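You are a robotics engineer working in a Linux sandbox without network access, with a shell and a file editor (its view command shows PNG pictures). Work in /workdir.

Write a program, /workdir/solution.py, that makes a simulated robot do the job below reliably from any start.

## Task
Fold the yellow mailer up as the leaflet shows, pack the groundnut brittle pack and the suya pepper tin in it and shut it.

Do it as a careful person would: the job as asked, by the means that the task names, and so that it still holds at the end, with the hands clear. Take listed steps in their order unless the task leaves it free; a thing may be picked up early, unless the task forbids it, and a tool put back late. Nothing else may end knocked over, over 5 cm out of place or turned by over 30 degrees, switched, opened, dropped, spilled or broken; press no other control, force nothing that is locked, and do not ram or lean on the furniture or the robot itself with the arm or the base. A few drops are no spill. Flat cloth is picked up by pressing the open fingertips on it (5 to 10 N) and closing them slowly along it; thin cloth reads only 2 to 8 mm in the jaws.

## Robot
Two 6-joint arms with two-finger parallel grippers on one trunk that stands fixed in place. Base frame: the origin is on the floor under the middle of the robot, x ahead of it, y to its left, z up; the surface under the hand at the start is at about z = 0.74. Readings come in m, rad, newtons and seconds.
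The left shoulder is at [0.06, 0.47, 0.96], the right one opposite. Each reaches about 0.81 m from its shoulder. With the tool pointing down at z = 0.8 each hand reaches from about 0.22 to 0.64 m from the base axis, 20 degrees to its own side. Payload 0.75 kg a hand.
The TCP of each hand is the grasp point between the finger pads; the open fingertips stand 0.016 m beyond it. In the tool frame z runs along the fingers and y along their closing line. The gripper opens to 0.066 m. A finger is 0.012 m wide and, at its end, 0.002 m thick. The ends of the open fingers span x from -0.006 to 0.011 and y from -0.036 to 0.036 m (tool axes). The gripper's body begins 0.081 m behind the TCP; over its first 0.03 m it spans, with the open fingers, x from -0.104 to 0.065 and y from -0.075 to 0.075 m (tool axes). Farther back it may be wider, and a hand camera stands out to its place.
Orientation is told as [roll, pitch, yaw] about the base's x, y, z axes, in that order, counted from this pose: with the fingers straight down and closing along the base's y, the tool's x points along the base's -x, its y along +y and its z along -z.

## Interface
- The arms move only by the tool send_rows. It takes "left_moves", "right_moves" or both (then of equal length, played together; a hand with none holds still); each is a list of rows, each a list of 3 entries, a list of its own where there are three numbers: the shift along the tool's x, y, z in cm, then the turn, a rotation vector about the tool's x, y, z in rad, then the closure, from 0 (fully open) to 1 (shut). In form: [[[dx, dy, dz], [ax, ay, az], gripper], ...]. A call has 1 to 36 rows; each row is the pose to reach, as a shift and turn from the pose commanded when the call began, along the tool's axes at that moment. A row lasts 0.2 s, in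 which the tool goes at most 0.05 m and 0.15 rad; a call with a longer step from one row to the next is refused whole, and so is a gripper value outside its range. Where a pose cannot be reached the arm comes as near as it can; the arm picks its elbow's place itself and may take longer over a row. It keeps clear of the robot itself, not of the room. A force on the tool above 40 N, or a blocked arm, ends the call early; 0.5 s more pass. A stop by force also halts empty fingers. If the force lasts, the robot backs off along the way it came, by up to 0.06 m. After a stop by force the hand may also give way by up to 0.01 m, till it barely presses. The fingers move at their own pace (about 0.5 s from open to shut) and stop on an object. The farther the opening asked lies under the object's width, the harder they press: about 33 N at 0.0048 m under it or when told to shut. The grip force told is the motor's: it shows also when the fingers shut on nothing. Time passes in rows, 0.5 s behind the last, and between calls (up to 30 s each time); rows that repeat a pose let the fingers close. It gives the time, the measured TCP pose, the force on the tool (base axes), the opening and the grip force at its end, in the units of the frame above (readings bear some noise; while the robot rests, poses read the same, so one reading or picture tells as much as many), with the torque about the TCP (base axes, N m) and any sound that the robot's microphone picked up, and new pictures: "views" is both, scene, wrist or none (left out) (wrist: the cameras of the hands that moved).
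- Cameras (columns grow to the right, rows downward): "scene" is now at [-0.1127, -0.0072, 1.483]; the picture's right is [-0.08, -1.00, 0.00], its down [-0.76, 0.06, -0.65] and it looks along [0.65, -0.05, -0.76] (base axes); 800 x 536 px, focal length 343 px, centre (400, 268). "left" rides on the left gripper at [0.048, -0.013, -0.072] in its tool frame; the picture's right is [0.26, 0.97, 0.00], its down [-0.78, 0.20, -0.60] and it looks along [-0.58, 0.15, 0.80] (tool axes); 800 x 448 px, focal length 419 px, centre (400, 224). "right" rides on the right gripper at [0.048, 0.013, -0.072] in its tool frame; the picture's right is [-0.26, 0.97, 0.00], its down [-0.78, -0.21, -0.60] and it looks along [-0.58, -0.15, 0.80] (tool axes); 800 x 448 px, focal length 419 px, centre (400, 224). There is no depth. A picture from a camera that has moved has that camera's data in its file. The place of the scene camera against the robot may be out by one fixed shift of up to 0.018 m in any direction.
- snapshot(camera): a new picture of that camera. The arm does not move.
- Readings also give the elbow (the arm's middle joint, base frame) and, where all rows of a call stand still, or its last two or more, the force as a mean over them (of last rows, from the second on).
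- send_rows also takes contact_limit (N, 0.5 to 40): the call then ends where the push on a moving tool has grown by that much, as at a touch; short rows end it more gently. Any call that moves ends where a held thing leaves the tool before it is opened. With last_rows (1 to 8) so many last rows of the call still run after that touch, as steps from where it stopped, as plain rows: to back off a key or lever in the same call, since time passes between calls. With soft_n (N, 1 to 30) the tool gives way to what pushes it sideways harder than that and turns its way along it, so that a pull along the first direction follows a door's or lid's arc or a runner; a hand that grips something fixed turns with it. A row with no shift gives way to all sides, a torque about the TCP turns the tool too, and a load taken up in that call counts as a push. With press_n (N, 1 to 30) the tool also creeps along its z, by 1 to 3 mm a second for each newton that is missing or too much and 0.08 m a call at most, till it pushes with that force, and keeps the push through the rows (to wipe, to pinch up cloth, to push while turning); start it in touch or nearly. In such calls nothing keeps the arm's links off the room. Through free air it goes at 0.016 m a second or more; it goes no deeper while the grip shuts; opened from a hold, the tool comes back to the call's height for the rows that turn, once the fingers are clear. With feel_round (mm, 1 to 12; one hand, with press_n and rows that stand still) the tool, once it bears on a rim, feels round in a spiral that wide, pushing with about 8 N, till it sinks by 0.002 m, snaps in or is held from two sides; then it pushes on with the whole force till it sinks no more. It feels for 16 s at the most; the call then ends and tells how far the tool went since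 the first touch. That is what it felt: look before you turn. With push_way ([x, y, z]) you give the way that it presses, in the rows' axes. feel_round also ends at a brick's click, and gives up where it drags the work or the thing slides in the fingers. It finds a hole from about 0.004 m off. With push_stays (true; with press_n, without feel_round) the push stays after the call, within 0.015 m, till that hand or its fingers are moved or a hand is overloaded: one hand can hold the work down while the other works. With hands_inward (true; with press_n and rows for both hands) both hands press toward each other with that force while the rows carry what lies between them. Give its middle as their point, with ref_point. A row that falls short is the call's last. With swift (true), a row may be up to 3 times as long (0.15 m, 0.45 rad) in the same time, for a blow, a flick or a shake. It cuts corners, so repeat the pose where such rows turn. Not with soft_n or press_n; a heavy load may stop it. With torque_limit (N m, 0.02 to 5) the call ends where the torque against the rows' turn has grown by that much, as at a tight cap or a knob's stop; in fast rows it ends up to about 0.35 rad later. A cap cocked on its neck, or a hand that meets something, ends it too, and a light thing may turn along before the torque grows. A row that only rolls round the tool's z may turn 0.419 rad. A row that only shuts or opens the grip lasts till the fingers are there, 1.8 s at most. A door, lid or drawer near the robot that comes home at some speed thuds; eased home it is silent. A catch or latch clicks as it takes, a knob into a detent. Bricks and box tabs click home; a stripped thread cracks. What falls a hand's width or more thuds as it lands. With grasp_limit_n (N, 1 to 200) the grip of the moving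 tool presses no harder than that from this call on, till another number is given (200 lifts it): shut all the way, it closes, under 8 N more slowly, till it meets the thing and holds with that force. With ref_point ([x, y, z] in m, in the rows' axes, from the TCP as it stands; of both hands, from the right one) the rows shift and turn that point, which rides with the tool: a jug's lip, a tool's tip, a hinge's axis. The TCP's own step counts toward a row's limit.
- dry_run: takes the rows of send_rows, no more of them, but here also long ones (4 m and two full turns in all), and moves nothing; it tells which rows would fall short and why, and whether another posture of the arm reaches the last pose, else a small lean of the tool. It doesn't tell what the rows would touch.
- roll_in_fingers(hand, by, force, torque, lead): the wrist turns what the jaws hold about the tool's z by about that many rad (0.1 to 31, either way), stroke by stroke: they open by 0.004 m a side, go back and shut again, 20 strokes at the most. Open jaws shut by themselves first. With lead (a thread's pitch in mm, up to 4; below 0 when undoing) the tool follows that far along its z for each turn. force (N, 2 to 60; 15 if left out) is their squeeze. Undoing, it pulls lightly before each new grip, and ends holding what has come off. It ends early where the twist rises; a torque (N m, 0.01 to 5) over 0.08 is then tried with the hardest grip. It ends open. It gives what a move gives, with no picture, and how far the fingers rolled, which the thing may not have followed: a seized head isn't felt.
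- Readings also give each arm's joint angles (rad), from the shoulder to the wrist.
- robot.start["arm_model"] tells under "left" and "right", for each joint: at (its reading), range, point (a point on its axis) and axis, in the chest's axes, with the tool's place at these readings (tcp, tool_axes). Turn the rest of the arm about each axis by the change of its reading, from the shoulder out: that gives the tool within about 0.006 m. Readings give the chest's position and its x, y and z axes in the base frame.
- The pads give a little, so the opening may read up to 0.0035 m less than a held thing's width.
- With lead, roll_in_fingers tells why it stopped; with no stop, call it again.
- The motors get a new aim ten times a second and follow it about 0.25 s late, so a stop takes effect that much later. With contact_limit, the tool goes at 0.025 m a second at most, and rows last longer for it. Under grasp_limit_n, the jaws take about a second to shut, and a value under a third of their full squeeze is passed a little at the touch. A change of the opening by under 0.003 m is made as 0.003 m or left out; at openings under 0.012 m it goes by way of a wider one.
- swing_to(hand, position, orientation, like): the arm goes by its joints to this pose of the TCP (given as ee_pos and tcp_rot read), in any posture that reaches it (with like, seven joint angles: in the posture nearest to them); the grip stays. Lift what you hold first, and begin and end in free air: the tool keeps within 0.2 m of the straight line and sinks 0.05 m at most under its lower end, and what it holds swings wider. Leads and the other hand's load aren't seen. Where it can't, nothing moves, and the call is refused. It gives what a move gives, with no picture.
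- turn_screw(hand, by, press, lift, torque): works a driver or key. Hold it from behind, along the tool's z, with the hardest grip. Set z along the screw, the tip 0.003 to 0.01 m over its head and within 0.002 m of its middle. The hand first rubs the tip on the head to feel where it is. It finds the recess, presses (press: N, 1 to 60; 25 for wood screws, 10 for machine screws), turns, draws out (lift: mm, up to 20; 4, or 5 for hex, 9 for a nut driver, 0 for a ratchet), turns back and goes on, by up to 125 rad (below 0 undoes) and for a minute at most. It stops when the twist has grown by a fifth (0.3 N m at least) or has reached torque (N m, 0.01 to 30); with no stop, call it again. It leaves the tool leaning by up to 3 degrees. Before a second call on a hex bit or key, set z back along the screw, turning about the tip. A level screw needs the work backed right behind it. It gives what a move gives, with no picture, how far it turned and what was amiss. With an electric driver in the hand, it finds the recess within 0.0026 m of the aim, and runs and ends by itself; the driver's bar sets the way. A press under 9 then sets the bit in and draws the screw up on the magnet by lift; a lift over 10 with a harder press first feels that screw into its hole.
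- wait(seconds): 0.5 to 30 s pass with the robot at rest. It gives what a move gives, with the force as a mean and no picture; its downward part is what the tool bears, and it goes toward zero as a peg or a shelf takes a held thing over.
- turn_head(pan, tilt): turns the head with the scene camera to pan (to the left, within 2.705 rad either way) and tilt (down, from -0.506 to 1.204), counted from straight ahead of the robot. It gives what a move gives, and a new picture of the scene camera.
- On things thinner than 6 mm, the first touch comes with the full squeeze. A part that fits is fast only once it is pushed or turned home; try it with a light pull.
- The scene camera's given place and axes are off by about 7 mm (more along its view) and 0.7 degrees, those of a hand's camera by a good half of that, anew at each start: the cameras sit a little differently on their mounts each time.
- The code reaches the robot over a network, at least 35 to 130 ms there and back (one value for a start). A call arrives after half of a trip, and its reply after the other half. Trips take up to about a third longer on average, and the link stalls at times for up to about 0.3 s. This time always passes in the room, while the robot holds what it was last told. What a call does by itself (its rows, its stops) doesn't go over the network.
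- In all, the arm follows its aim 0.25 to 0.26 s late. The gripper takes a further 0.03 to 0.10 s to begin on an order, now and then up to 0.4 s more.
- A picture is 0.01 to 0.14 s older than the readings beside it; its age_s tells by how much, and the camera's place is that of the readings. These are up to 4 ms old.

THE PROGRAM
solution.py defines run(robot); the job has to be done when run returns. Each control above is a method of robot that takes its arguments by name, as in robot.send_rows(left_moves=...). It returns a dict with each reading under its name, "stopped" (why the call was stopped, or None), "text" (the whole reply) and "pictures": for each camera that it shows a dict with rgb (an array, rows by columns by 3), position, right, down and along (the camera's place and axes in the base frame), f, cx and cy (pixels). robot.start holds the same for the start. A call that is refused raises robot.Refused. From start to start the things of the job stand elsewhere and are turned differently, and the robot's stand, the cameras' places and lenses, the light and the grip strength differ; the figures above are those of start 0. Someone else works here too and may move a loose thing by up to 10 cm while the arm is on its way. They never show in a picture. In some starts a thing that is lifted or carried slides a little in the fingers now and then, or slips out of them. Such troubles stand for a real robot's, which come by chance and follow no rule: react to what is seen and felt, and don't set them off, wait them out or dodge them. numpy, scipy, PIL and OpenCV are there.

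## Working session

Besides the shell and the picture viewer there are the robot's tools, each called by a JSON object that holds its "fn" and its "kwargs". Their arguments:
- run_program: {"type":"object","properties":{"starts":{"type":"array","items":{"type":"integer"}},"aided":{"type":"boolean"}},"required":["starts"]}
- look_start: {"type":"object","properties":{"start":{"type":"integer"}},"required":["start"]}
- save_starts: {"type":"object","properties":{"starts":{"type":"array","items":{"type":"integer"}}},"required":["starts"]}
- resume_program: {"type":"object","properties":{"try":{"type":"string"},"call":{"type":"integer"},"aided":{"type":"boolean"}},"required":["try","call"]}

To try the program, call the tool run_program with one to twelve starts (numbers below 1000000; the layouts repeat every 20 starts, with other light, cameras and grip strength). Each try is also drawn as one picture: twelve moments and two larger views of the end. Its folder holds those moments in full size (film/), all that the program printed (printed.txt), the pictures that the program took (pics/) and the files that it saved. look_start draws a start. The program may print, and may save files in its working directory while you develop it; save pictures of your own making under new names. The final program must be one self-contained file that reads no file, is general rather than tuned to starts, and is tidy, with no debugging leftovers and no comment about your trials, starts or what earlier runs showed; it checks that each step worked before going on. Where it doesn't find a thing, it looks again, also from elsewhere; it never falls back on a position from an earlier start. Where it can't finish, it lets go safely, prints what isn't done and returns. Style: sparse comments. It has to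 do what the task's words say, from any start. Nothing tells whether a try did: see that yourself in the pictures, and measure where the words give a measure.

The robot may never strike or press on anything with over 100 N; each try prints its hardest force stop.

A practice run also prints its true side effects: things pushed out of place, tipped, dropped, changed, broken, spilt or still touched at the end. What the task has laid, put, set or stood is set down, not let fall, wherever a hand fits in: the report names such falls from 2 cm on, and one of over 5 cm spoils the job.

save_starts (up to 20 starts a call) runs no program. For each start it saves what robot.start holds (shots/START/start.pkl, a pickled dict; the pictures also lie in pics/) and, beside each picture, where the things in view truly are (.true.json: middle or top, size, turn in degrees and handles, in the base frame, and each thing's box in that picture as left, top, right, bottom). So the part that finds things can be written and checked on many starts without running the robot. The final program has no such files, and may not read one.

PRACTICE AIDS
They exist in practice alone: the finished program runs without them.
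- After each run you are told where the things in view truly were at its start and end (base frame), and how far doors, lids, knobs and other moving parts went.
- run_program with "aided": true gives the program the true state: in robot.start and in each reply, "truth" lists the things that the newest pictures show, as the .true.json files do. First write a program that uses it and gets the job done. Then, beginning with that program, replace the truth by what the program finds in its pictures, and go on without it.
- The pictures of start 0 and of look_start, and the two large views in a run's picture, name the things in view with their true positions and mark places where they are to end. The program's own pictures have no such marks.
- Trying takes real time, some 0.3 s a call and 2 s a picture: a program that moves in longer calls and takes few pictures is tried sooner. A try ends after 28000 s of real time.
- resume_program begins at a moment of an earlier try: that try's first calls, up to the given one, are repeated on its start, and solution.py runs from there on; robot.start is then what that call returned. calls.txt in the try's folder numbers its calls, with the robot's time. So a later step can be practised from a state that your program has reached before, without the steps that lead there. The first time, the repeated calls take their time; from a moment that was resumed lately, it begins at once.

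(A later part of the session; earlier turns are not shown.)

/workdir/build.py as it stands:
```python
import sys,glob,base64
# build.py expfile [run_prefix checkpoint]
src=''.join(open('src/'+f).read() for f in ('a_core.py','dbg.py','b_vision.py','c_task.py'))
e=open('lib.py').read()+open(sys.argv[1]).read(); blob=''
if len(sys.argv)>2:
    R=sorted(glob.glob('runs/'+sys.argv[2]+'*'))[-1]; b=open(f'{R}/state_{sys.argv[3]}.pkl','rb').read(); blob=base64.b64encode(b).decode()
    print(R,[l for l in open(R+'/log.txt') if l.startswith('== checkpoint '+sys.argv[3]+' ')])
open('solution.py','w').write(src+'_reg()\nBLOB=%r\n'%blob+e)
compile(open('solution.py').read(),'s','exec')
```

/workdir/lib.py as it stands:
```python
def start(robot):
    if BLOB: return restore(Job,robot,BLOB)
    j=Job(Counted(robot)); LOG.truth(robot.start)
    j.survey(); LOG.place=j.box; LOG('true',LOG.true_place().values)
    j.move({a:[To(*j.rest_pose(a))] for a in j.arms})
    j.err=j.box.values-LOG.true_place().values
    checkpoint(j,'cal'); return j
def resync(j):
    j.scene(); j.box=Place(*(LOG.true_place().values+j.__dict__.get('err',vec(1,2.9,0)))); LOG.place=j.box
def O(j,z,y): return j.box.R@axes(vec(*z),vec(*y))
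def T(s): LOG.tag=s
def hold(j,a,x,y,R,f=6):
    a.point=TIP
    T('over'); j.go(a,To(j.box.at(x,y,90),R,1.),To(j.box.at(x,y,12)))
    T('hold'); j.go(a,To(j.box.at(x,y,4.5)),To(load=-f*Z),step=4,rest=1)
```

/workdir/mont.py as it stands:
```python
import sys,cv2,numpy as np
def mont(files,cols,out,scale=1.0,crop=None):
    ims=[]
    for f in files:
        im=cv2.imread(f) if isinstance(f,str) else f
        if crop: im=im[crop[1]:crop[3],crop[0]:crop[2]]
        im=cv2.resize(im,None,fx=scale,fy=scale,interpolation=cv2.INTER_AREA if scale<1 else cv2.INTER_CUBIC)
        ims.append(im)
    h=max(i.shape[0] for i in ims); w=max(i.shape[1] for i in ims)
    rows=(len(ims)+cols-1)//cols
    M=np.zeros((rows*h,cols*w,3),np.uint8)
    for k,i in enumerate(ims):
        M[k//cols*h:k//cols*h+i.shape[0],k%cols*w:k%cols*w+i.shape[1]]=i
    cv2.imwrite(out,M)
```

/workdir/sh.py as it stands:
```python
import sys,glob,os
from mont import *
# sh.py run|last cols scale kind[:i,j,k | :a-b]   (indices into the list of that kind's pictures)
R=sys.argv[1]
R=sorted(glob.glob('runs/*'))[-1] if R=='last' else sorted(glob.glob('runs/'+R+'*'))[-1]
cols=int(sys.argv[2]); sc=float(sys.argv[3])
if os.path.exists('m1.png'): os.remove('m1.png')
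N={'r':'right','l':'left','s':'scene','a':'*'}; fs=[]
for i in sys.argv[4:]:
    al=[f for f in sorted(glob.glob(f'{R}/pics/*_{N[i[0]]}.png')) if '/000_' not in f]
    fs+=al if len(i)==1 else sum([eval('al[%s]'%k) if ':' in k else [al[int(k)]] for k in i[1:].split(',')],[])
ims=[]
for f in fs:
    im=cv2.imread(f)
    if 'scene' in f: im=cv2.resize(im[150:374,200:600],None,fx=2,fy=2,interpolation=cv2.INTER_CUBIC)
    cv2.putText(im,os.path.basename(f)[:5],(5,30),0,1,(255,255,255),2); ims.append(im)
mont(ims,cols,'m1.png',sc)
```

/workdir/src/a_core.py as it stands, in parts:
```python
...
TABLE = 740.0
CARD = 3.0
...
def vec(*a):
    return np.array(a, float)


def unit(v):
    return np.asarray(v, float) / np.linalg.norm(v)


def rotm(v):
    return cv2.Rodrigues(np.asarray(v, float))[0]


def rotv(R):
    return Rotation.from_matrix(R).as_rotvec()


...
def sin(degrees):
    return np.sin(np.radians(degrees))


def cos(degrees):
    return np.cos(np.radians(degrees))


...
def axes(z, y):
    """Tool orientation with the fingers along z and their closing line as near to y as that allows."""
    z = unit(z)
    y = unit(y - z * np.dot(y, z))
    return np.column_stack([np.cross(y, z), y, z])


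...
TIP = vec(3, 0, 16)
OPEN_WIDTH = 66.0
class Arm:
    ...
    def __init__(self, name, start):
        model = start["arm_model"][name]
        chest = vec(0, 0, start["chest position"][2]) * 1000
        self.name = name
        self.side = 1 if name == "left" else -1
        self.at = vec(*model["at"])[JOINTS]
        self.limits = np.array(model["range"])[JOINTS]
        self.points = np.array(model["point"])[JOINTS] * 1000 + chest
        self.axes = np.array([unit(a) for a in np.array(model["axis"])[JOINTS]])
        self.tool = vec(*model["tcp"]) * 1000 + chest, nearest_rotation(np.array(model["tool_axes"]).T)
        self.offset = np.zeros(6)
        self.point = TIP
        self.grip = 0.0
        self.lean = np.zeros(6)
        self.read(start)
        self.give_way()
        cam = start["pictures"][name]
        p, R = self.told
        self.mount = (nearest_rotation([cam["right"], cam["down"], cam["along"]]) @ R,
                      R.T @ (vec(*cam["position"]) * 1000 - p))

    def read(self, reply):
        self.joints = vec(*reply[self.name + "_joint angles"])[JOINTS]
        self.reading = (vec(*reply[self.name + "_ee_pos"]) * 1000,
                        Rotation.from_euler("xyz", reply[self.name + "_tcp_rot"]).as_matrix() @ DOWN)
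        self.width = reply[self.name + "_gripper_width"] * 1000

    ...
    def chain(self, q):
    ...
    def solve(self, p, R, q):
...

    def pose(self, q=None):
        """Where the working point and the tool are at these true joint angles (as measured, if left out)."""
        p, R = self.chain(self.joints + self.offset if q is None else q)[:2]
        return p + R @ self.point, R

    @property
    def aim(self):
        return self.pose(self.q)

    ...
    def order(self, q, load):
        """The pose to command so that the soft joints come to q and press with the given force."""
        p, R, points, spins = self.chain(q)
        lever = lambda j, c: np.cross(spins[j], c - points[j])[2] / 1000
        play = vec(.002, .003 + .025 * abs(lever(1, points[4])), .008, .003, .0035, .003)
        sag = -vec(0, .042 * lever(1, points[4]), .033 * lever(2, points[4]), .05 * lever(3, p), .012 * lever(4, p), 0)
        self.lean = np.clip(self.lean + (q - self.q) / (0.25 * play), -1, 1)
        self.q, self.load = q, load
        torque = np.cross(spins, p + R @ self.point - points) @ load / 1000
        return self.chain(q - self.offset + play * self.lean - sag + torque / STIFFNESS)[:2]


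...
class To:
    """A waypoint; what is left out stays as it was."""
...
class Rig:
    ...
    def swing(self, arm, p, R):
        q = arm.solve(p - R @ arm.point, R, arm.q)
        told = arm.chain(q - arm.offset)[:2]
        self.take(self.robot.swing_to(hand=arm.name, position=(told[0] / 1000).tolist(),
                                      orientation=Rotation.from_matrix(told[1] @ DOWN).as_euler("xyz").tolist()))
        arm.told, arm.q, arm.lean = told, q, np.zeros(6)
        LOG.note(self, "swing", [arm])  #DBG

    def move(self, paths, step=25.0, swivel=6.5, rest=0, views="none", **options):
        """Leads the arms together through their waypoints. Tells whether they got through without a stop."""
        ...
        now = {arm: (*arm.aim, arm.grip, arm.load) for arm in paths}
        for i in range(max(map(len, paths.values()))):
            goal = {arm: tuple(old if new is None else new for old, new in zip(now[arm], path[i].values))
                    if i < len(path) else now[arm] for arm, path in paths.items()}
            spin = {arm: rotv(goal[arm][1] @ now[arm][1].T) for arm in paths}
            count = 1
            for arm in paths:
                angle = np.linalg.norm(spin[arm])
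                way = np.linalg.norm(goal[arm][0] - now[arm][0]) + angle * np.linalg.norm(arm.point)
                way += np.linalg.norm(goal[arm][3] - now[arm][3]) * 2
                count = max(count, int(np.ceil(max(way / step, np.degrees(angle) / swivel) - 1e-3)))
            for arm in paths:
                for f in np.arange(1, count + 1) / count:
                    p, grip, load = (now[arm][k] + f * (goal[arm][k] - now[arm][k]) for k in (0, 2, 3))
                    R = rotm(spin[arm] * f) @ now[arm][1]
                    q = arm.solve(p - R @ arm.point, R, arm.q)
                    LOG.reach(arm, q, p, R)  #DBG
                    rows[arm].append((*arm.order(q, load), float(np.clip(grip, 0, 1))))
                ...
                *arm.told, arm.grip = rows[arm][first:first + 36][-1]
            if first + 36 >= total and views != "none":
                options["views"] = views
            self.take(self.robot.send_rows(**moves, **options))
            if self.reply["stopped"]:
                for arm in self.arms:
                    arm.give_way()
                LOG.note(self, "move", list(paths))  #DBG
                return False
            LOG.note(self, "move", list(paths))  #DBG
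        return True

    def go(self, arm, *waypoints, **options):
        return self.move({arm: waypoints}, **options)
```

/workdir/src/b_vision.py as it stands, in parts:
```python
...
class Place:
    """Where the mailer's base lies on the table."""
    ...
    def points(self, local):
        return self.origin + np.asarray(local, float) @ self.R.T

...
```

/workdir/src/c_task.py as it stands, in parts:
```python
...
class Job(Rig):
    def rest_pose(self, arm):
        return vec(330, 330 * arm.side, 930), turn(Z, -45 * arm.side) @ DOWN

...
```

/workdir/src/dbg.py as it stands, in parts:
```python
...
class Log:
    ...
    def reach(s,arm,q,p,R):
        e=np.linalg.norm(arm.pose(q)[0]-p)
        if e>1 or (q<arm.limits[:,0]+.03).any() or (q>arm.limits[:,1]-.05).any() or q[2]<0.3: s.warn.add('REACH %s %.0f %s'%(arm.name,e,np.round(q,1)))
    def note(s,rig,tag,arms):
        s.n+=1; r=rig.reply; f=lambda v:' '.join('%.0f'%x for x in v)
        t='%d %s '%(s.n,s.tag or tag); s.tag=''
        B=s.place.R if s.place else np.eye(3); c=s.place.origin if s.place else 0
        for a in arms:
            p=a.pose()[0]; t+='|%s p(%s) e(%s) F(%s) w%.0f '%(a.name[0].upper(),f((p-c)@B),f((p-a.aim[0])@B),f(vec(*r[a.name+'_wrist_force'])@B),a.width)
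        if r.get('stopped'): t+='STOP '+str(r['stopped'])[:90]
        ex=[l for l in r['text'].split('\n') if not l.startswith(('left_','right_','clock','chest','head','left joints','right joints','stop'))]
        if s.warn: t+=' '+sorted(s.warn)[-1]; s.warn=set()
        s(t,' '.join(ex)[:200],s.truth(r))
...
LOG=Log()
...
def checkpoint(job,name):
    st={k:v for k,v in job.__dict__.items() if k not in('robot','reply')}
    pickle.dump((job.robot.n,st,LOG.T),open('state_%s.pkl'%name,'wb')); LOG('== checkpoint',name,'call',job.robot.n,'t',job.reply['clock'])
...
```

View /workdir/m1.png

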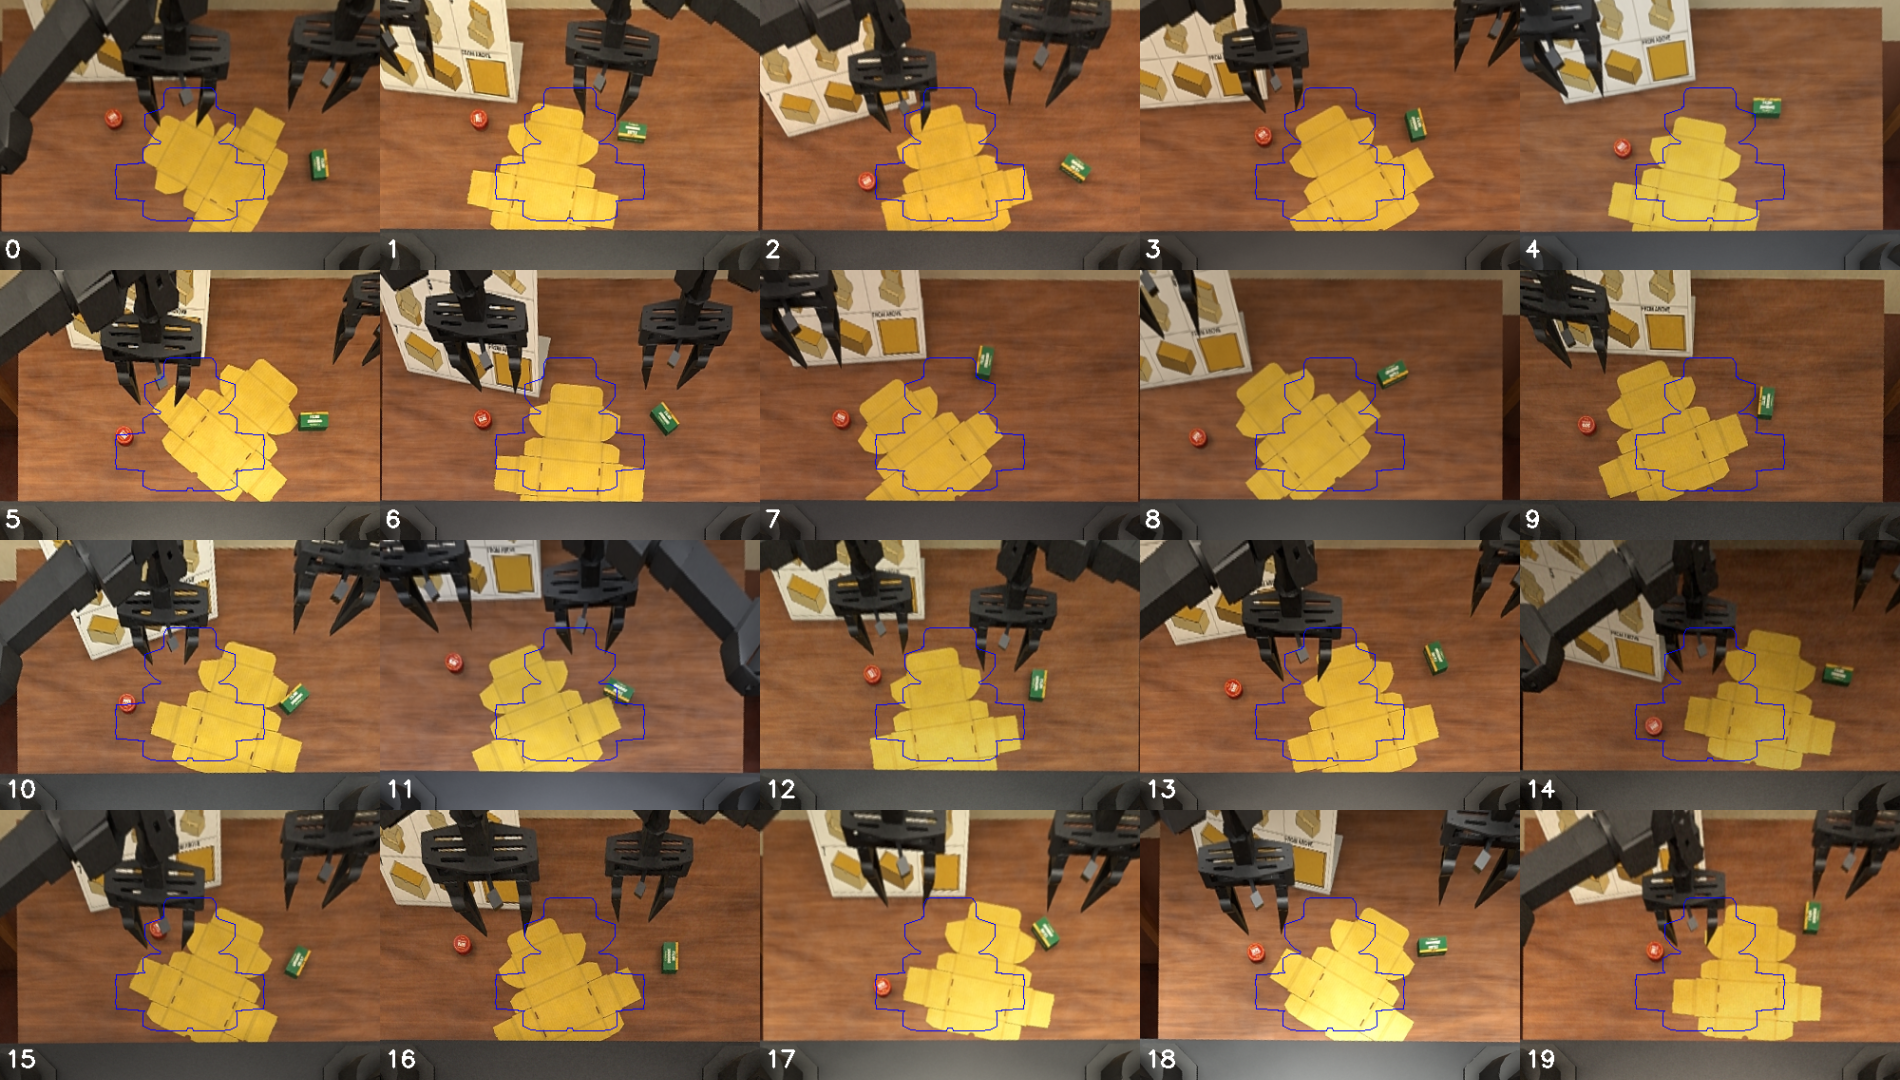

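```bash
cd /workdir && python3 sh.py 003 3 0.75 l:6
```

```text
(no output)
```

View /workdir/m1.png

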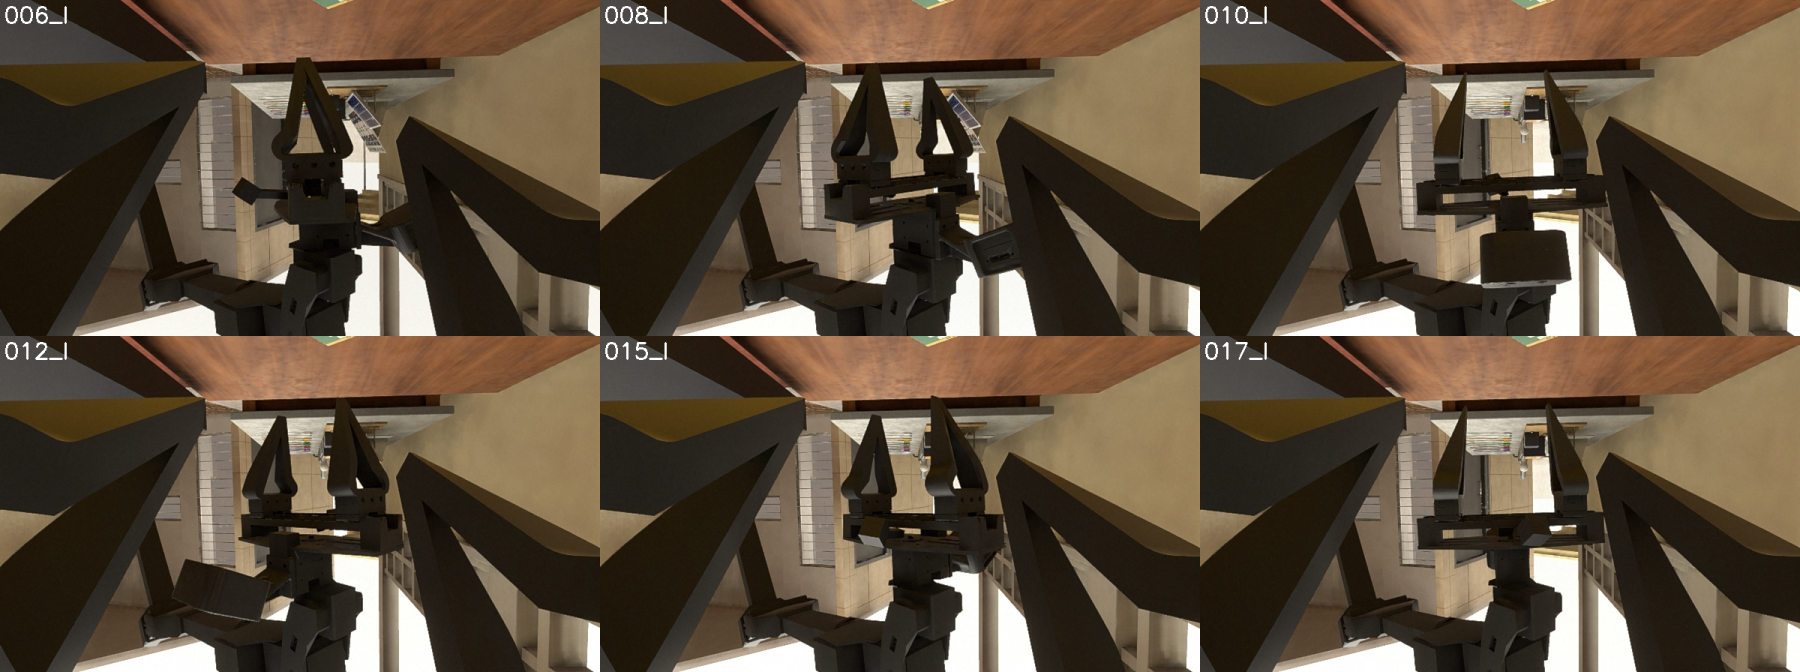

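```bash
cd /workdir
cat > src/d_fold.py <<'E'
    # ------------------------------------------------------------ helpers in the mailer's frame

    def tool(self, back, closing):
        """Orientation with the hand standing toward `back` from its fingertips, both given in the mailer's axes."""
        return self.box.R @ axes(-vec(*back), vec(*closing))

    def way(self, *v):
        return self.box.R @ vec(*v)

    def hold_base(self, arm, x, y, force=6.0, lean=(25, 0)):
        """Pins the base to the table with the shut fingertips."""
        arm.point = TIP
        R = self.tool((-arm.side * sin(lean[0]), sin(lean[1]), cos(lean[0])), (0, -arm.side, 0))
        LOG.tag = "over"  #DBG
        self.go(arm, To(self.box.at(x - arm.side * 30, y, 130), R, 1.0), To(self.box.at(x, y, 12)), step=35)
        LOG.tag = "hold"  #DBG
        self.go(arm, To(self.box.at(x, y, 4.5)), To(load=-force * Z), step=5)

    def lift_off(self, arm, height=130):
        LOG.tag = "off"  #DBG
        p, R = arm.aim
        self.go(arm, To(load=0 * Z), To(p + 15 * Z), To(p - R[:, 2] * (height - (p[2] - TABLE)) / -R[2, 2]), step=30)

    def drag(self, goal):
        start = self.box
        spots = {self.left: vec(-80, 0, CARD), self.right: vec(80, 0, CARD)}
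        for arm in self.arms:
            arm.point = TIP
        R = lambda arm, place: self.slanted(arm, place.at(*spots[arm]))
        self.move({arm: [To(start.at(*spots[arm]) + vec(0, 40 * arm.side, 90), R(arm, start), 1.0),
                         To(start.at(*spots[arm]) + 10 * Z)] for arm in self.arms}, step=35)
        self.move({arm: [To(start.at(*spots[arm]) + 1.5 * Z), To(load=-5 * Z)] for arm in self.arms}, step=5)
        places = [Place(*(start.values + f * (goal.values - start.values))) for f in np.linspace(0, 1, 7)[1:]]
        self.move({arm: [To(place.at(*spots[arm]) + 1.5 * Z, R(arm, place)) for place in places] for arm in self.arms}, step=8, rest=1)
        self.move({arm: [To(load=0 * Z), To(arm.aim[0] + 20 * Z), To(*self.rest_pose(arm), 0.0)] for arm in self.arms}, step=30)

    def slanted(self, arm, p):
        """Fingers down, leaning toward the arm's own side as far as the reach asks for."""
        out = (p - arm.points[0]) * [1, 1, 0]
        lean = np.clip((np.linalg.norm(out) - 490) / 4, 20, 42)
        back = unit(unit(-out) + Y * arm.side)
        return axes(-back * sin(lean) - Z * cos(lean), Y)

    def pry(self, arm, hinge, out, length, closing, top=48):
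        """Presses one open finger against a flat panel's edge and takes it up by friction."""
        hinge, out = vec(*hinge, 1.5), vec(*out, 0)
        R = self.tool(out * sin(10) + Z * cos(10), (*closing, 0))
        arm.point = TIP + np.sign(self.box.R @ out @ R[:, 1]) * OPEN_WIDTH / 2 * Y
        radial = lambda angle: out * cos(angle) + Z * sin(angle)
        edge = lambda angle: self.box.at(*(hinge + length * radial(angle) + 1.5 * radial(angle - 90)))
        clear = self.way(*out) * 9
        LOG.tag = "pre"  #DBG
        self.go(arm, To(edge(0) + clear + 100 * Z, R, 0.0, 0 * Z), To(edge(0) + clear + 8 * Z), step=35)
        LOG.tag = "in"  #DBG
        self.go(arm, To(edge(0) + clear), To(load=-2 * Z), To(edge(0)), To(load=-8 * self.way(*out) - Z), step=4, rest=1)
        LOG.tag = "lift"  #DBG
        self.go(arm, *[To(edge(a), load=-8 * self.way(*radial(a))) for a in np.arange(8, top + 1, 8)], step=12, views="wrist")
        LOG.tag = "ease"  #DBG
        self.go(arm, To(load=0 * Z), To(edge(top) + 10 * self.way(*radial(top))), To(edge(0) + clear + 35 * Z),
                To(edge(0) + clear + 4 * Z), step=15, views="wrist")

    def fold_flat(self, arm, hinge, out, length, radius, force, end_tool):
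        """Goes under a panel that stands a little open, folds it right over and presses the crease."""
        hinge, out = vec(*hinge, 1.5), vec(*out, 0)
        radial = lambda angle: out * cos(angle) + Z * sin(angle)
        at = lambda angle, r, off=1.5: self.box.at(*(hinge + r * radial(angle) + off * radial(angle - 90)))
        start_tool = arm.aim[1]
        blend = lambda f: rotm(rotv(end_tool @ start_tool.T) * f) @ start_tool
        LOG.tag = "over"  #DBG
        self.go(arm, To(at(0, length - 10, -2)), To(at(25, radius)), *[To(at(a, radius)) for a in (45, 65, 85)],
                *[To(at(a, radius, 2), blend(min(1, (a - 85) / 60)), min(1, (a - 85) / 60)) for a in (105, 125, 145, 160, 172)],
                To(load=-force * Z), step=12, rest=2, views="wrist")
        LOG.tag = "release"  #DBG
        self.go(arm, To(load=0 * Z), *[To(at(a, radius, 2)) for a in (160, 140, 120, 100, 80)], To(at(75, length + 40)), step=15)

    def crease_back_ear(self, arm):
        s = -arm.side
        self.pry(arm, (95 * s, 86), (s, 0), 53.8, (-1, 0))
        self.fold_flat(arm, (95 * s, 86), (s, 0), 53.8, 36, 6, self.tool((s * sin(22), 0, cos(22)), (-1, 0, 0)))

    def crease_front_wall(self, arm):
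        s = -arm.side
        self.pry(arm, (40 * s, -59), (0, -1), 64.5, (0, s))
        self.fold_flat(arm, (40 * s, -59), (0, -1), 64.5, 48, 12, self.tool((s * sin(15), -sin(10), 1), (0, s, 0)))
E
sed -i "s/'b_vision.py','c_task.py')/'b_vision.py','c_task.py','d_fold.py')/" build.py
cat >> lib.py <<'E'
def now(n): return LOG.T['yellow mailer '+n]['now']
def rest(j,*arms): j.move({a:[To(*j.rest_pose(a),0.,0*Z)] for a in arms or j.arms},step=40)
E
cat > e3.py <<'E'
def run(robot):
    j=start(robot); L,R=j.arms
    j.drag(Place(372,-5,-92)); resync(j); checkpoint(j,'drag')
    j.hold_base(L,-20,10); resync(j); j.crease_back_ear(R); j.lift_off(L); rest(j); resync(j)
    j.hold_base(R,20,10); resync(j); j.crease_back_ear(L); j.lift_off(R); rest(j); resync(j); checkpoint(j,'bears')
    j.hold_base(L,-55,30); resync(j); j.crease_front_wall(R); j.lift_off(L); rest(j); resync(j); checkpoint(j,'front')
E
python3 build.py e3.py
```

```text
(no output)
```

{"fn": "run_program", "kwargs": {"starts": [12], "aided": true}}

```text
start 12: the program ran to its end; ended at 145 s after 52 calls; force stops 0; side effects: none; picture: runs/013_start12/film.png
truly, at the start (base frame, m): yellow mailer middle [0.306, 0.016, 0.741], turned -81.0 degrees; groundnut brittle pack middle [0.485, -0.273, 0.749], turned -5.0 degrees; yellow mailer inside top [0.309, 0.016, 0.743], turned -81.0 degrees; suya pepper tin middle [0.513, 0.244, 0.749], turned 33.0 degrees; yellow mailer left back ear middle [0.375, 0.15, 0.741], turned to 0.0 degrees (shut 90.0, open 0.0); yellow mailer left lid wing middle [0.467, 0.155, 0.741], turned to 0.0 degrees (shut 90.0, open 0.0); yellow mailer right outer wall middle [0.327, -0.113, 0.741], turned to -0.0 degrees (shut 90.0, open 0.0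); yellow mailer left outer wall middle [0.284, 0.145, 0.741], turned to -0.0 degrees (shut 90.0, open 0.0); yellow mailer right wall top middle [0.333, -0.149, 0.741], turned to 0.0 degrees (shut 90.0, open 0.0); yellow mailer back wall middle [0.396, 0.031, 0.741], turned to -0.0 degrees (shut 90.0, open 0.0); yellow mailer left wall top middle [0.278, 0.18, 0.741], turned to 0.0 degrees (shut 90.0, open 0.0); yellow mailer right inner wall middle [0.339, -0.184, 0.741], turned to 0.0 degrees (shut 90.0, open 0.0); yellow mailer right back ear middle [0.414, -0.089, 0.741], turned to 0.0 degrees (shut 90.0, open 0.0); yellow mailer lid middle [0.485, 0.045, 0.741], turned to -0.0 degrees (shut 90.0, open 0.0); yellow mailer left inner wall middle [0.273, 0.215, 0.741], turned to 0.0 degrees (shut 90.0, open 0.0); yellow mailer right front ear middle [0.236, -0.119, 0.741], turned to -0.0 degrees (shut 90.0, open 0.0)
truly, at the end (base frame, m): yellow mailer middle [0.359, -0.006, 0.741], turned -86.0 degrees; groundnut brittle pack middle [0.485, -0.273, 0.749], turned -5.0 degrees; yellow mailer inside top [0.363, -0.005, 0.743], turned -86.0 degrees; suya pepper tin middle [0.513, 0.244, 0.749], turned 33.0 degrees; yellow mailer left inner wall middle [0.344, 0.196, 0.742], turned to -0.0 degrees (shut 90.0, open 0.0); yellow mailer left wall top middle [0.347, 0.161, 0.742], turned to 0.0 degrees (shut 90.0, open 0.0); yellow mailer right inner wall middle [0.374, -0.207, 0.742], turned to -0.0 degrees (shut 90.0, open 0.0); yellow mailer left outer wall middle [0.35, 0.125, 0.742], turned to 0.0 degrees (shut 90.0, open 0.0); yellow mailer right wall top middle [0.371, -0.172, 0.742], turned to -0.0 degrees (shut 90.0, open 0.0); yellow mailer right front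 ear middle [0.278, -0.133, 0.742], turned to 0.0 degrees (shut 90.0, open 0.0); yellow mailer left front ear middle [0.26, 0.109, 0.742], turned to 0.0 degrees (shut 90.0, open 0.0); yellow mailer left back ear middle [0.441, 0.107, 0.765], turned to 64.0 degrees (shut 90.0, open 0.0); yellow mailer right outer wall middle [0.369, -0.136, 0.742], turned to 0.0 degrees (shut 90.0, open 0.0); yellow mailer right back ear middle [0.457, -0.105, 0.765], turned to 64.3 degrees (shut 90.0, open 0.0); yellow mailer left lid wing middle [0.533, 0.118, 0.742], turned to 0.0 degrees (shut 90.0, open 0.0); yellow mailer front wall middle [0.268, -0.012, 0.742], turned to 0.0 degrees (shut 90.0, open 0.0)
truly, parts that move: yellow mailer left back ear turns from 90 (shut) to 0 (open) degrees: 0 at the start, 0 to 64 on the way, 64 at the end; yellow mailer left lid wing turns from 90 (shut) to 0 (open) degrees: 0 at the start, 0 to 0 on the way, 0 at the end; yellow mailer right outer wall turns from 90 (shut) to 0 (open) degrees: -0 at the start, -0 to 0.2 on the way, 0 at the end; yellow mailer left outer wall turns from 90 (shut) to 0 (open) degrees: -0 at the start, -0 to -0 on the way, 0 at the end; yellow mailer right wall top turns from 90 (shut) to 0 (open) degrees: 0 at the start, 0 to 0 on the way, -0 at the end; yellow mailer back wall turns from 90 (shut) to 0 (open) degrees: -0 at the start, -0 to -0 on the way, -0 at the end; yellow mailer left wall top turns from 90 (shut) to 0 (open) degrees: 0 at the start, 0 to 0 on the way, 0 at the end; yellow mailer right inner wall turns from 90 (shut) to 0 (open) degrees: 0 at the start, 0 to 0 on the way, -0 at the end
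```

```bash
cd /workdir && ./lg | tail -n +11
```

```text
mount 1.0 [ 51.29 -16.28 -70.81]
mount 1.0 [ 45.22  15.16 -69.85]
cal [309.57  16.73 -81.07] [1.3  0.57 1.09 1.17 0.77 1.12 0.91 1.19 0.43 1.1  0.95 1.23 1.28 1.28] [array([ 0.58, -0.19,  0.28, -0.41, -2.86,  1.91]), array([-1.03,  0.1 , -0.37,  3.07, -0.14, -1.16])]
cal [309.57  16.73 -81.07] [1.3  0.57 1.1  1.18 0.78 1.18 0.91 1.19 0.43 1.1  0.94 1.23 1.28 1.3 ] [array([ 0.58, -0.19,  0.28, -0.41, -2.86,  1.91]), array([-1.03,  0.1 , -0.37,  3.07, -0.13, -1.16])]
true [306.  16. -81.]
11 move |L p(-305 72 192) e(1 4 2) F(0 0 -4) w66 |R p(345 -32 192) e(-1 2 2) F(-1 1 -4) w66   
== checkpoint cal call 11 t 38.5
12 move |L p(-80 1 14) e(-0 1 1) F(-5 -3 2) w0 |R p(80 -0 13) e(-0 -0 0) F(4 -4 4) w0   
13 move |L p(-80 2 3) e(0 2 -1) F(-8 -4 11) w0 |R p(78 -0 2) e(-2 -0 -2) F(7 -6 11) w0   
14 move |L p(-43 62 3) e(4 -12 -1) F(-9 -9 14) w0 |R p(102 36 2) e(-7 -7 -3) F(3 -7 9) w0   # M(351 -1 741)y-83 t0 
15 move |L p(-305 69 193) e(2 1 3) F(3 4 0) w66 |R p(345 -31 192) e(-0 2 2) F(-1 5 -1) w66   # M(352 0 742)y-84 t0 
16 snap 
== checkpoint drag call 16 t 49.0
17 over |L p(-21 10 13) e(-1 0 1) F(-5 -4 3) w0   
18 hold |L p(-19 11 4) e(1 1 -1) F(-10 -5 17) w0   # M(353 -1 741)y-84 t0 
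19 snap 
20 pre |R p(159 86 8) e(1 -0 -0) F(0 2 2) w66   # M(353 -2 741)y-84 t0 
21 in |R p(149 86 -1) e(0 -0 -1) F(8 -2 4) w66   # M(353 -2 741)y-83 t0 
22 lift |R p(137 86 34) e(5 0 -7) F(7 -1 -2) w66   # M(353 -2 741)y-83 t0 rbe=38 
23 ease |R p(158 86 5) e(0 -0 1) F(-0 -0 3) w66   # M(353 -2 741)y-83 t0 rbe=14 
24 over |R p(62 83 -5) e(3 -3 -13) F(6 -7 3) w0   # M(354 -2 741)y-83 t0 rbe=64 
25 release |R p(120 85 90) e(-1 -1 -2) F(-6 7 -4) w0   
26 off |L p(-80 11 132) e(-1 2 2) F(6 5 -2) w0   
27 move |L p(-331 9 193) e(1 1 3) F(4 5 -1) w66 |R p(324 -60 192) e(-1 0 2) F(-4 5 -1) w64   
28 snap 
29 over |R p(20 11 13) e(-1 1 1) F(5 -4 3) w0   
30 hold |R p(19 13 3) e(-1 3 -1) F(6 -4 13) w0   
31 snap 
32 pre |L p(-158 85 9) e(0 -1 1) F(1 0 3) w66   
33 in |L p(-147 85 0) e(2 -1 0) F(-11 -6 1) w66   # M(355 -2 741)y-83 t0 rbe=64 
34 lift |L p(-125 78 37) e(7 -8 -4) F(-2 -1 -3) w66   # M(355 -2 741)y-83 t0 lbe=5 rbe=64 
35 ease |L p(-160 86 3) e(-2 -0 -1) F(0 1 2) w66   
36 over |L p(-63 83 -4) e(-4 -3 -12) F(-6 -4 2) w0   # M(358 -4 741)y-86 t0 lbe=64 rbe=64 
37 release |L p(-120 86 91) e(1 0 -1) F(7 7 -3) w0   
38 off |R p(78 11 132) e(-0 1 2) F(-4 7 -3) w0   
39 move |L p(-332 14 192) e(-0 2 2) F(4 5 -1) w66 |R p(323 -66 192) e(0 1 2) F(-1 6 0) w66   
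40 snap 
== checkpoint bears call 40 t 111.7
41 over |L p(-56 30 12) e(-1 -0 -0) F(-5 -4 2) w0   
42 hold |L p(-54 30 4) e(1 0 -0) F(-10 -7 17) w0   
43 snap 
44 pre |R p(41 -132 17) e(1 0 9) F(-1 2 3) w66  right hand out of reach, approached as far as the arm can: row 24 (row 24: the arm would meet the robot's body; short by 0.01 m and 0.0 rad) # M(359 -5 741)y-86 t0 lbe=64 rbe=64 
45 in |R p(42 -133 17) e(2 -9 17) F(-1 0 4) w66  right hand out of reach, approached as far as the arm can: row 1 (row 1: the arm would meet the robot's body; short by 0.004 m and 0.0 rad) 
46 lift |R p(45 -120 54) e(5 -17 6) F(1 -1 -4) w66   
47 ease |R p(39 -155 52) e(-1 -23 48) F(-2 1 3) w66  right hand out of reach, approached as far as the arm can: row 6 (row 6: the arm would meet the robot's body; short by 0.006 m and 0.0 rad) 
48 over |R p(45 -39 36) e(5 -27 26) F(-2 1 3) w0   
49 release |R p(41 -110 147) e(1 -22 45) F(-1 1 -4) w0   
50 off |L p(-113 29 130) e(0 -1 0) F(5 6 -3) w0   # M(359 -6 741)y-86 t0 lbe=64 rbe=64 
51 move |L p(-334 -9 191) e(1 -0 1) F(3 5 2) w66 |R p(318 -69 240) e(-5 -16 50) F(-4 5 -0) w66   
52 snap 
== checkpoint front call 52 t 144.9
```

```bash
cd /workdir && python3 - <<'E'
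s=open('src/a_core.py').read()
s=s.replace("""        self.point = TIP
        self.grip = 0.0
""","""        self.finger = 0
        self.grip = 0.0
""")
s=s.replace('''    def pose(self, q=None):
        """Where the working point and the tool are at these true joint angles (as measured, if left out)."""
        p, R = self.chain(self.joints + self.offset if q is None else q)[:2]
        return p + R @ self.point, R
''','''    def tip(self, grip=None):
        """The working point in the tool's frame: the tip of one finger, or the middle between both."""
        return TIP + self.finger * (1 - (self.grip if grip is None else grip)) * OPEN_WIDTH / 2 * Y

    def pose(self, q=None):
        """Where the working point and the tool are at these true joint angles (as measured, if left out)."""
        p, R = self.chain(self.joints + self.offset if q is None else q)[:2]
        return p + R @ self.tip(), R
''')
s=s.replace("p + R @ self.point - points","p + R @ TIP - points")
s=s.replace("arm.solve(p - R @ arm.point, R, arm.q)\n        told","arm.solve(p - R @ arm.tip(), R, arm.q)\n        told")
s=s.replace("angle * np.linalg.norm(arm.point)\n","angle * np.linalg.norm(arm.tip())\n                way += abs(goal[arm][2] - now[arm][2]) * 25\n")
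s=s.replace("q = arm.solve(p - R @ arm.point, R, arm.q)\n                    LOG.reach(arm, q, p, R)","q = arm.solve(p - R @ arm.tip(grip), R, arm.q)\n                    LOG.reach(arm, q, p - R @ arm.tip(grip), R)")
s=s.replace('''                return False
            LOG.note(self, "move", list(paths))  #DBG
''','''                return False
            LOG.note(self, "move", list(paths))  #DBG
            short = [arm for arm in paths if arm.name + " hand out of reach" in self.reply["text"]]
            if short:
                for arm in short:
                    arm.told = arm.order(arm.joints + arm.offset, np.zeros(3))
                return False
''')
open('src/a_core.py','w').write(s)
s=open('src/dbg.py').read()
s=s.replace("e=np.linalg.norm(arm.pose(q)[0]-p)","e=np.linalg.norm(arm.chain(q)[0]-p)")
s=s.replace("        if r.get('stopped'): t+=","""        for a in arms:
            if not r.get('stopped') and 'out of reach' not in r['text']:
                with open('rec.txt','a') as fh: print(a.name,*np.round(np.r_[a.joints,a.solve(*a.told,a.joints),r[a.name+'_wrist_force'],r[a.name+'_ft_torque'],a.load,a.lean,a.q-a.offset],4),file=fh)
        if r.get('stopped'): t+=""")
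open('src/dbg.py','w').write(s)
s=open('src/d_fold.py').read()
s=s.replace("        arm.point = TIP\n        R = self.tool((-arm","        arm.finger = 0\n        R = self.tool((-arm")
a=s.index("    def drag("); b=s.index("    def slanted(")
s=s[:a]+'''    def drag(self, goal):
        """One stroke: both hands press on the flat blank and slide it toward the goal."""
        start = self.box
        change = goal.values - start.values
        change /= max(1, abs(change[2]) / 35, np.linalg.norm(change[:2]) / 170)
        places = [Place(*(start.values + f * change)) for f in np.linspace(0, 1, 7)]
        spots = {}
        for arm in self.arms:
            def cost(spot):
                track = np.array([place.at(*spot) for place in places])
                reach = np.linalg.norm((track - arm.points[0])[:, :2], axis=1).max()
                return max(reach, 480) + 4 * max(0, 275 - track[:, 0].min())
            spots[arm] = min((vec(-arm.side * x, y, 4.5) for x, y in ((131, 0), (122, 90), (122, -90), (112, 185))), key=cost)
            arm.finger = 0
        over = lambda arm, place: (place.at(*spots[arm]), self.slanted(arm, place.at(*spots[arm])))
        first = {arm: over(arm, start) for arm in self.arms}
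        self.move({arm: [To(p + 80 * Z, R, 1.0), To(p + 8 * Z)] for arm, (p, R) in first.items()}, step=35)
        self.move({arm: [To(p), To(load=-5 * Z)] for arm, (p, R) in first.items()}, step=5)
        paths = {}
        for arm in self.arms:
            pull = 2.5 * unit(places[-1].at(*spots[arm]) - first[arm][0] + 1e-3) + self.way(-arm.side, 0, 0)
            paths[arm] = [To(load=pull - 5 * Z)] + [To(*over(arm, place)) for place in places[1:]]
        self.move(paths, step=8, rest=2)
        self.move({arm: [To(load=0 * Z), To(arm.aim[0] + 25 * Z), To(*self.rest_pose(arm), 0.0)] for arm in self.arms}, step=30)

'''+s[b:]
s=s.replace("arm.point = TIP + np.sign(self.box.R @ out @ R[:, 1]) * OPEN_WIDTH / 2 * Y","arm.finger = np.sign(self.box.R @ out @ R[:, 1])")
s=s.replace("def pry(self, arm, hinge, out, length, closing, top=48):","def pry(self, arm, hinge, out, length, closing, top=48, lean=10):")
s=s.replace("out * sin(10) + Z * cos(10)","out * sin(lean) + Z * cos(lean)").replace("* 9\n","* 7\n")
s=s.replace("To(load=-2 * Z), To(edge(0)), To(load=-8 * self.way(*out) - Z)","To(load=-3 * Z), To(edge(0)), To(load=-8 * self.way(*out) - 2.5 * Z)")
s=s.replace("64.5, (0, s))","64.5, (0, s), lean=6)")
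s+='''
    def crease_front_ear(self, arm):
        s = -arm.side
        R = self.tool((s * sin(10), 0, cos(10)), (0, s, 0))
        arm.finger = s
        at = lambda x, y, z=42: self.box.at(s * x, y, z)
        LOG.tag = "pre"  #DBG
        self.go(arm, To(at(128, -85, 120), R, 0.0), To(at(128, -82)), step=30)
        LOG.tag = "round"  #DBG
        self.go(arm, *[To(at(*p)) for p in ((128, -58), (122, -40), (105, -28), (85, -27), (68, -33), (62, -42, 38))], step=10, views="wrist")
        arm.finger = 0
        LOG.tag = "pinch"  #DBG
        self.go(arm, To(at(62, -58, 35), grip=1.0), step=10, rest=4, views="wrist")
        LOG.tag = "open"  #DBG
        self.go(arm, To(grip=0.6), To(at(62, -58, 90)), step=10, views="wrist")

    def raise_side(self, arm):
        s = -arm.side
        self.pry(arm, (167 * s, -5), (s, 0), 65.5, (-1, 0))
        at = lambda x, z: self.box.at(s * x, -5, z)
        R = self.tool((s * sin(35), 0, cos(35)), (-1, 0, 0))
        LOG.tag = "sweep"  #DBG
        self.go(arm, To(at(222, 6)), To(at(205, 25), R), To(at(180, 42)), To(at(150, 48)), To(at(120, 50)), To(at(102, 52)), step=12, views="wrist")
        LOG.tag = "top"  #DBG
        self.go(arm, To(at(100, 75)), To(at(90, 92)), To(at(70, 92)), To(at(55, 78)), step=12, views="wrist")
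        LOG.tag = "back"  #DBG
        self.go(arm, To(at(75, 100)), To(at(120, 105)), To(at(180, 95)), To(at(230, 90)), step=15, views="wrist")
'''
open('src/d_fold.py','w').write(s)
E
sed -i 's/    a.point=TIP/    a.finger=0/' lib.py
cat > e3.py <<'E'
def run(robot):
    j=start(robot); L,R=j.arms
    for a in j.arms: a.finger=0
    goal=Place(378,-5,-92)
    for i in range(3):
        j.drag(goal); resync(j); d=j.box.values-goal.values; LOG('drag',d)
        if abs(d[2])<2.5 and np.abs(d[:2]).max()<7: break
    checkpoint(j,'drag')
    j.hold_base(L,-20,10); resync(j); j.crease_back_ear(R); j.lift_off(L); rest(j); resync(j)
    j.hold_base(R,20,10); resync(j); j.crease_back_ear(L); j.lift_off(R); rest(j); resync(j); checkpoint(j,'bears')
    j.hold_base(L,-55,30); resync(j); j.crease_front_wall(R); rest(j,R); resync(j); checkpoint(j,'front')
    if now('front wall')<70: return
    j.crease_front_ear(R); rest(j,R); resync(j); checkpoint(j,'rfe')
    j.raise_side(R); j.lift_off(L); rest(j); resync(j); checkpoint(j,'rside')
E
python3 build.py e3.py 013 cal
```

```text
runs/013_start12 ['== checkpoint cal call 11 t 38.5\n']
```

{"fn": "resume_program", "kwargs": {"try": "runs/013_start12", "call": 11, "aided": true}}

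```text
start 12: the program ran to its end; ended at 167 s after 50 calls; force stops 0; side effects: parcel is still touched; picture: runs/014_start12/film.png
truly, at the start (base frame, m): yellow mailer middle [0.306, 0.016, 0.741], turned -81.0 degrees; groundnut brittle pack middle [0.485, -0.273, 0.749], turned -5.0 degrees; yellow mailer inside top [0.309, 0.016, 0.743], turned -81.0 degrees; suya pepper tin middle [0.513, 0.244, 0.749], turned 33.0 degrees; yellow mailer left back ear middle [0.375, 0.15, 0.741], turned to 0.0 degrees (shut 90.0, open 0.0); yellow mailer left lid wing middle [0.467, 0.155, 0.741], turned to 0.0 degrees (shut 90.0, open 0.0); yellow mailer right outer wall middle [0.327, -0.113, 0.741], turned to -0.0 degrees (shut 90.0, open 0.0); yellow mailer left outer wall middle [0.284, 0.145, 0.741], turned to -0.0 degrees (shut 90.0, open 0.0); yellow mailer right wall top middle [0.333, -0.149, 0.741], turned to 0.0 degrees (shut 90.0, open 0.0); yellow mailer back wall middle [0.396, 0.031, 0.741], turned to -0.0 degrees (shut 90.0, open 0.0); yellow mailer left wall top middle [0.278, 0.18, 0.741], turned to 0.0 degrees (shut 90.0, open 0.0); yellow mailer right inner wall middle [0.339, -0.184, 0.741], turned to 0.0 degrees (shut 90.0, open 0.0); yellow mailer right back ear middle [0.414, -0.089, 0.741], turned to 0.0 degrees (shut 90.0, open 0.0); yellow mailer lid middle [0.485, 0.045, 0.741], turned to -0.0 degrees (shut 90.0, open 0.0); yellow mailer left inner wall middle [0.273, 0.215, 0.741], turned to 0.0 degrees (shut 90.0, open 0.0); yellow mailer right front ear middle [0.236, -0.119, 0.741], turned to -0.0 degrees (shut 90.0, open 0.0)
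truly, at the end (base frame, m): yellow mailer middle [0.379, -0.003, 0.741], turned -90.0 degrees; groundnut brittle pack middle [0.485, -0.273, 0.749], turned -5.0 degrees; yellow mailer inside top [0.383, -0.003, 0.743], turned -90.0 degrees; suya pepper tin middle [0.513, 0.244, 0.749], turned 33.0 degrees; yellow mailer left back ear middle [0.469, 0.092, 0.768], turned to 90.6 degrees (shut 90.0, open 0.0); yellow mailer left outer wall middle [0.378, 0.128, 0.742], turned to 0.1 degrees (shut 90.0, open 0.0); yellow mailer back wall middle [0.471, -0.002, 0.742], turned to 0.0 degrees (shut 90.0, open 0.0); yellow mailer left wall top middle [0.378, 0.164, 0.742], turned to 0.1 degrees (shut 90.0, open 0.0); yellow mailer left front ear middle [0.288, 0.118, 0.742], turned to 0.0 degrees (shut 90.0, open 0.0); yellow mailer front wall middle [0.288, -0.003, 0.742], turned to 0.0 degrees (shut 90.0, open 0.0); yellow mailer left inner wall middle [0.378, 0.199, 0.742], turned to -0.0 degrees (shut 90.0, open 0.0); yellow mailer left lid wing middle [0.56, 0.11, 0.742], turned to 0.0 degrees (shut 90.0, open 0.0); yellow mailer lid middle [0.561, -0.002, 0.741], turned to -0.0 degrees (shut 90.0, open 0.0); yellow mailer right back ear middle [0.47, -0.123, 0.744], turned to 5.5 degrees (shut 90.0, open 0.0); yellow mailer right outer wall middle [0.38, -0.134, 0.742], turned to 0.1 degrees (shut 90.0, open 0.0); yellow mailer right front ear middle [0.29, -0.125, 0.742], turned to 0.0 degrees (shut 90.0, open 0.0)
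truly, parts that move: yellow mailer left back ear turns from 90 (shut) to 0 (open) degrees: 0 at the start, 0 to 172 on the way, 90.6 at the end; yellow mailer left lid wing turns from 90 (shut) to 0 (open) degrees: 0 at the start, 0 to 0 on the way, 0 at the end; yellow mailer right outer wall turns from 90 (shut) to 0 (open) degrees: -0 at the start, -0 to 0.1 on the way, 0.1 at the end; yellow mailer left outer wall turns from 90 (shut) to 0 (open) degrees: -0 at the start, -0 to 0.1 on the way, 0.1 at the end; yellow mailer right wall top turns from 90 (shut) to 0 (open) degrees: 0 at the start, 0 to 0.1 on the way, 0.1 at the end; yellow mailer back wall turns from 90 (shut) to 0 (open) degrees: -0 at the start, -0 to -0 on the way, 0 at the end; yellow mailer left wall top turns from 90 (shut) to 0 (open) degrees: 0 at the start, 0 to 0.1 on the way, 0.1 at the end; yellow mailer right inner wall turns from 90 (shut) to 0 (open) degrees: 0 at the start, 0 to 0 on the way, -0 at the end
```

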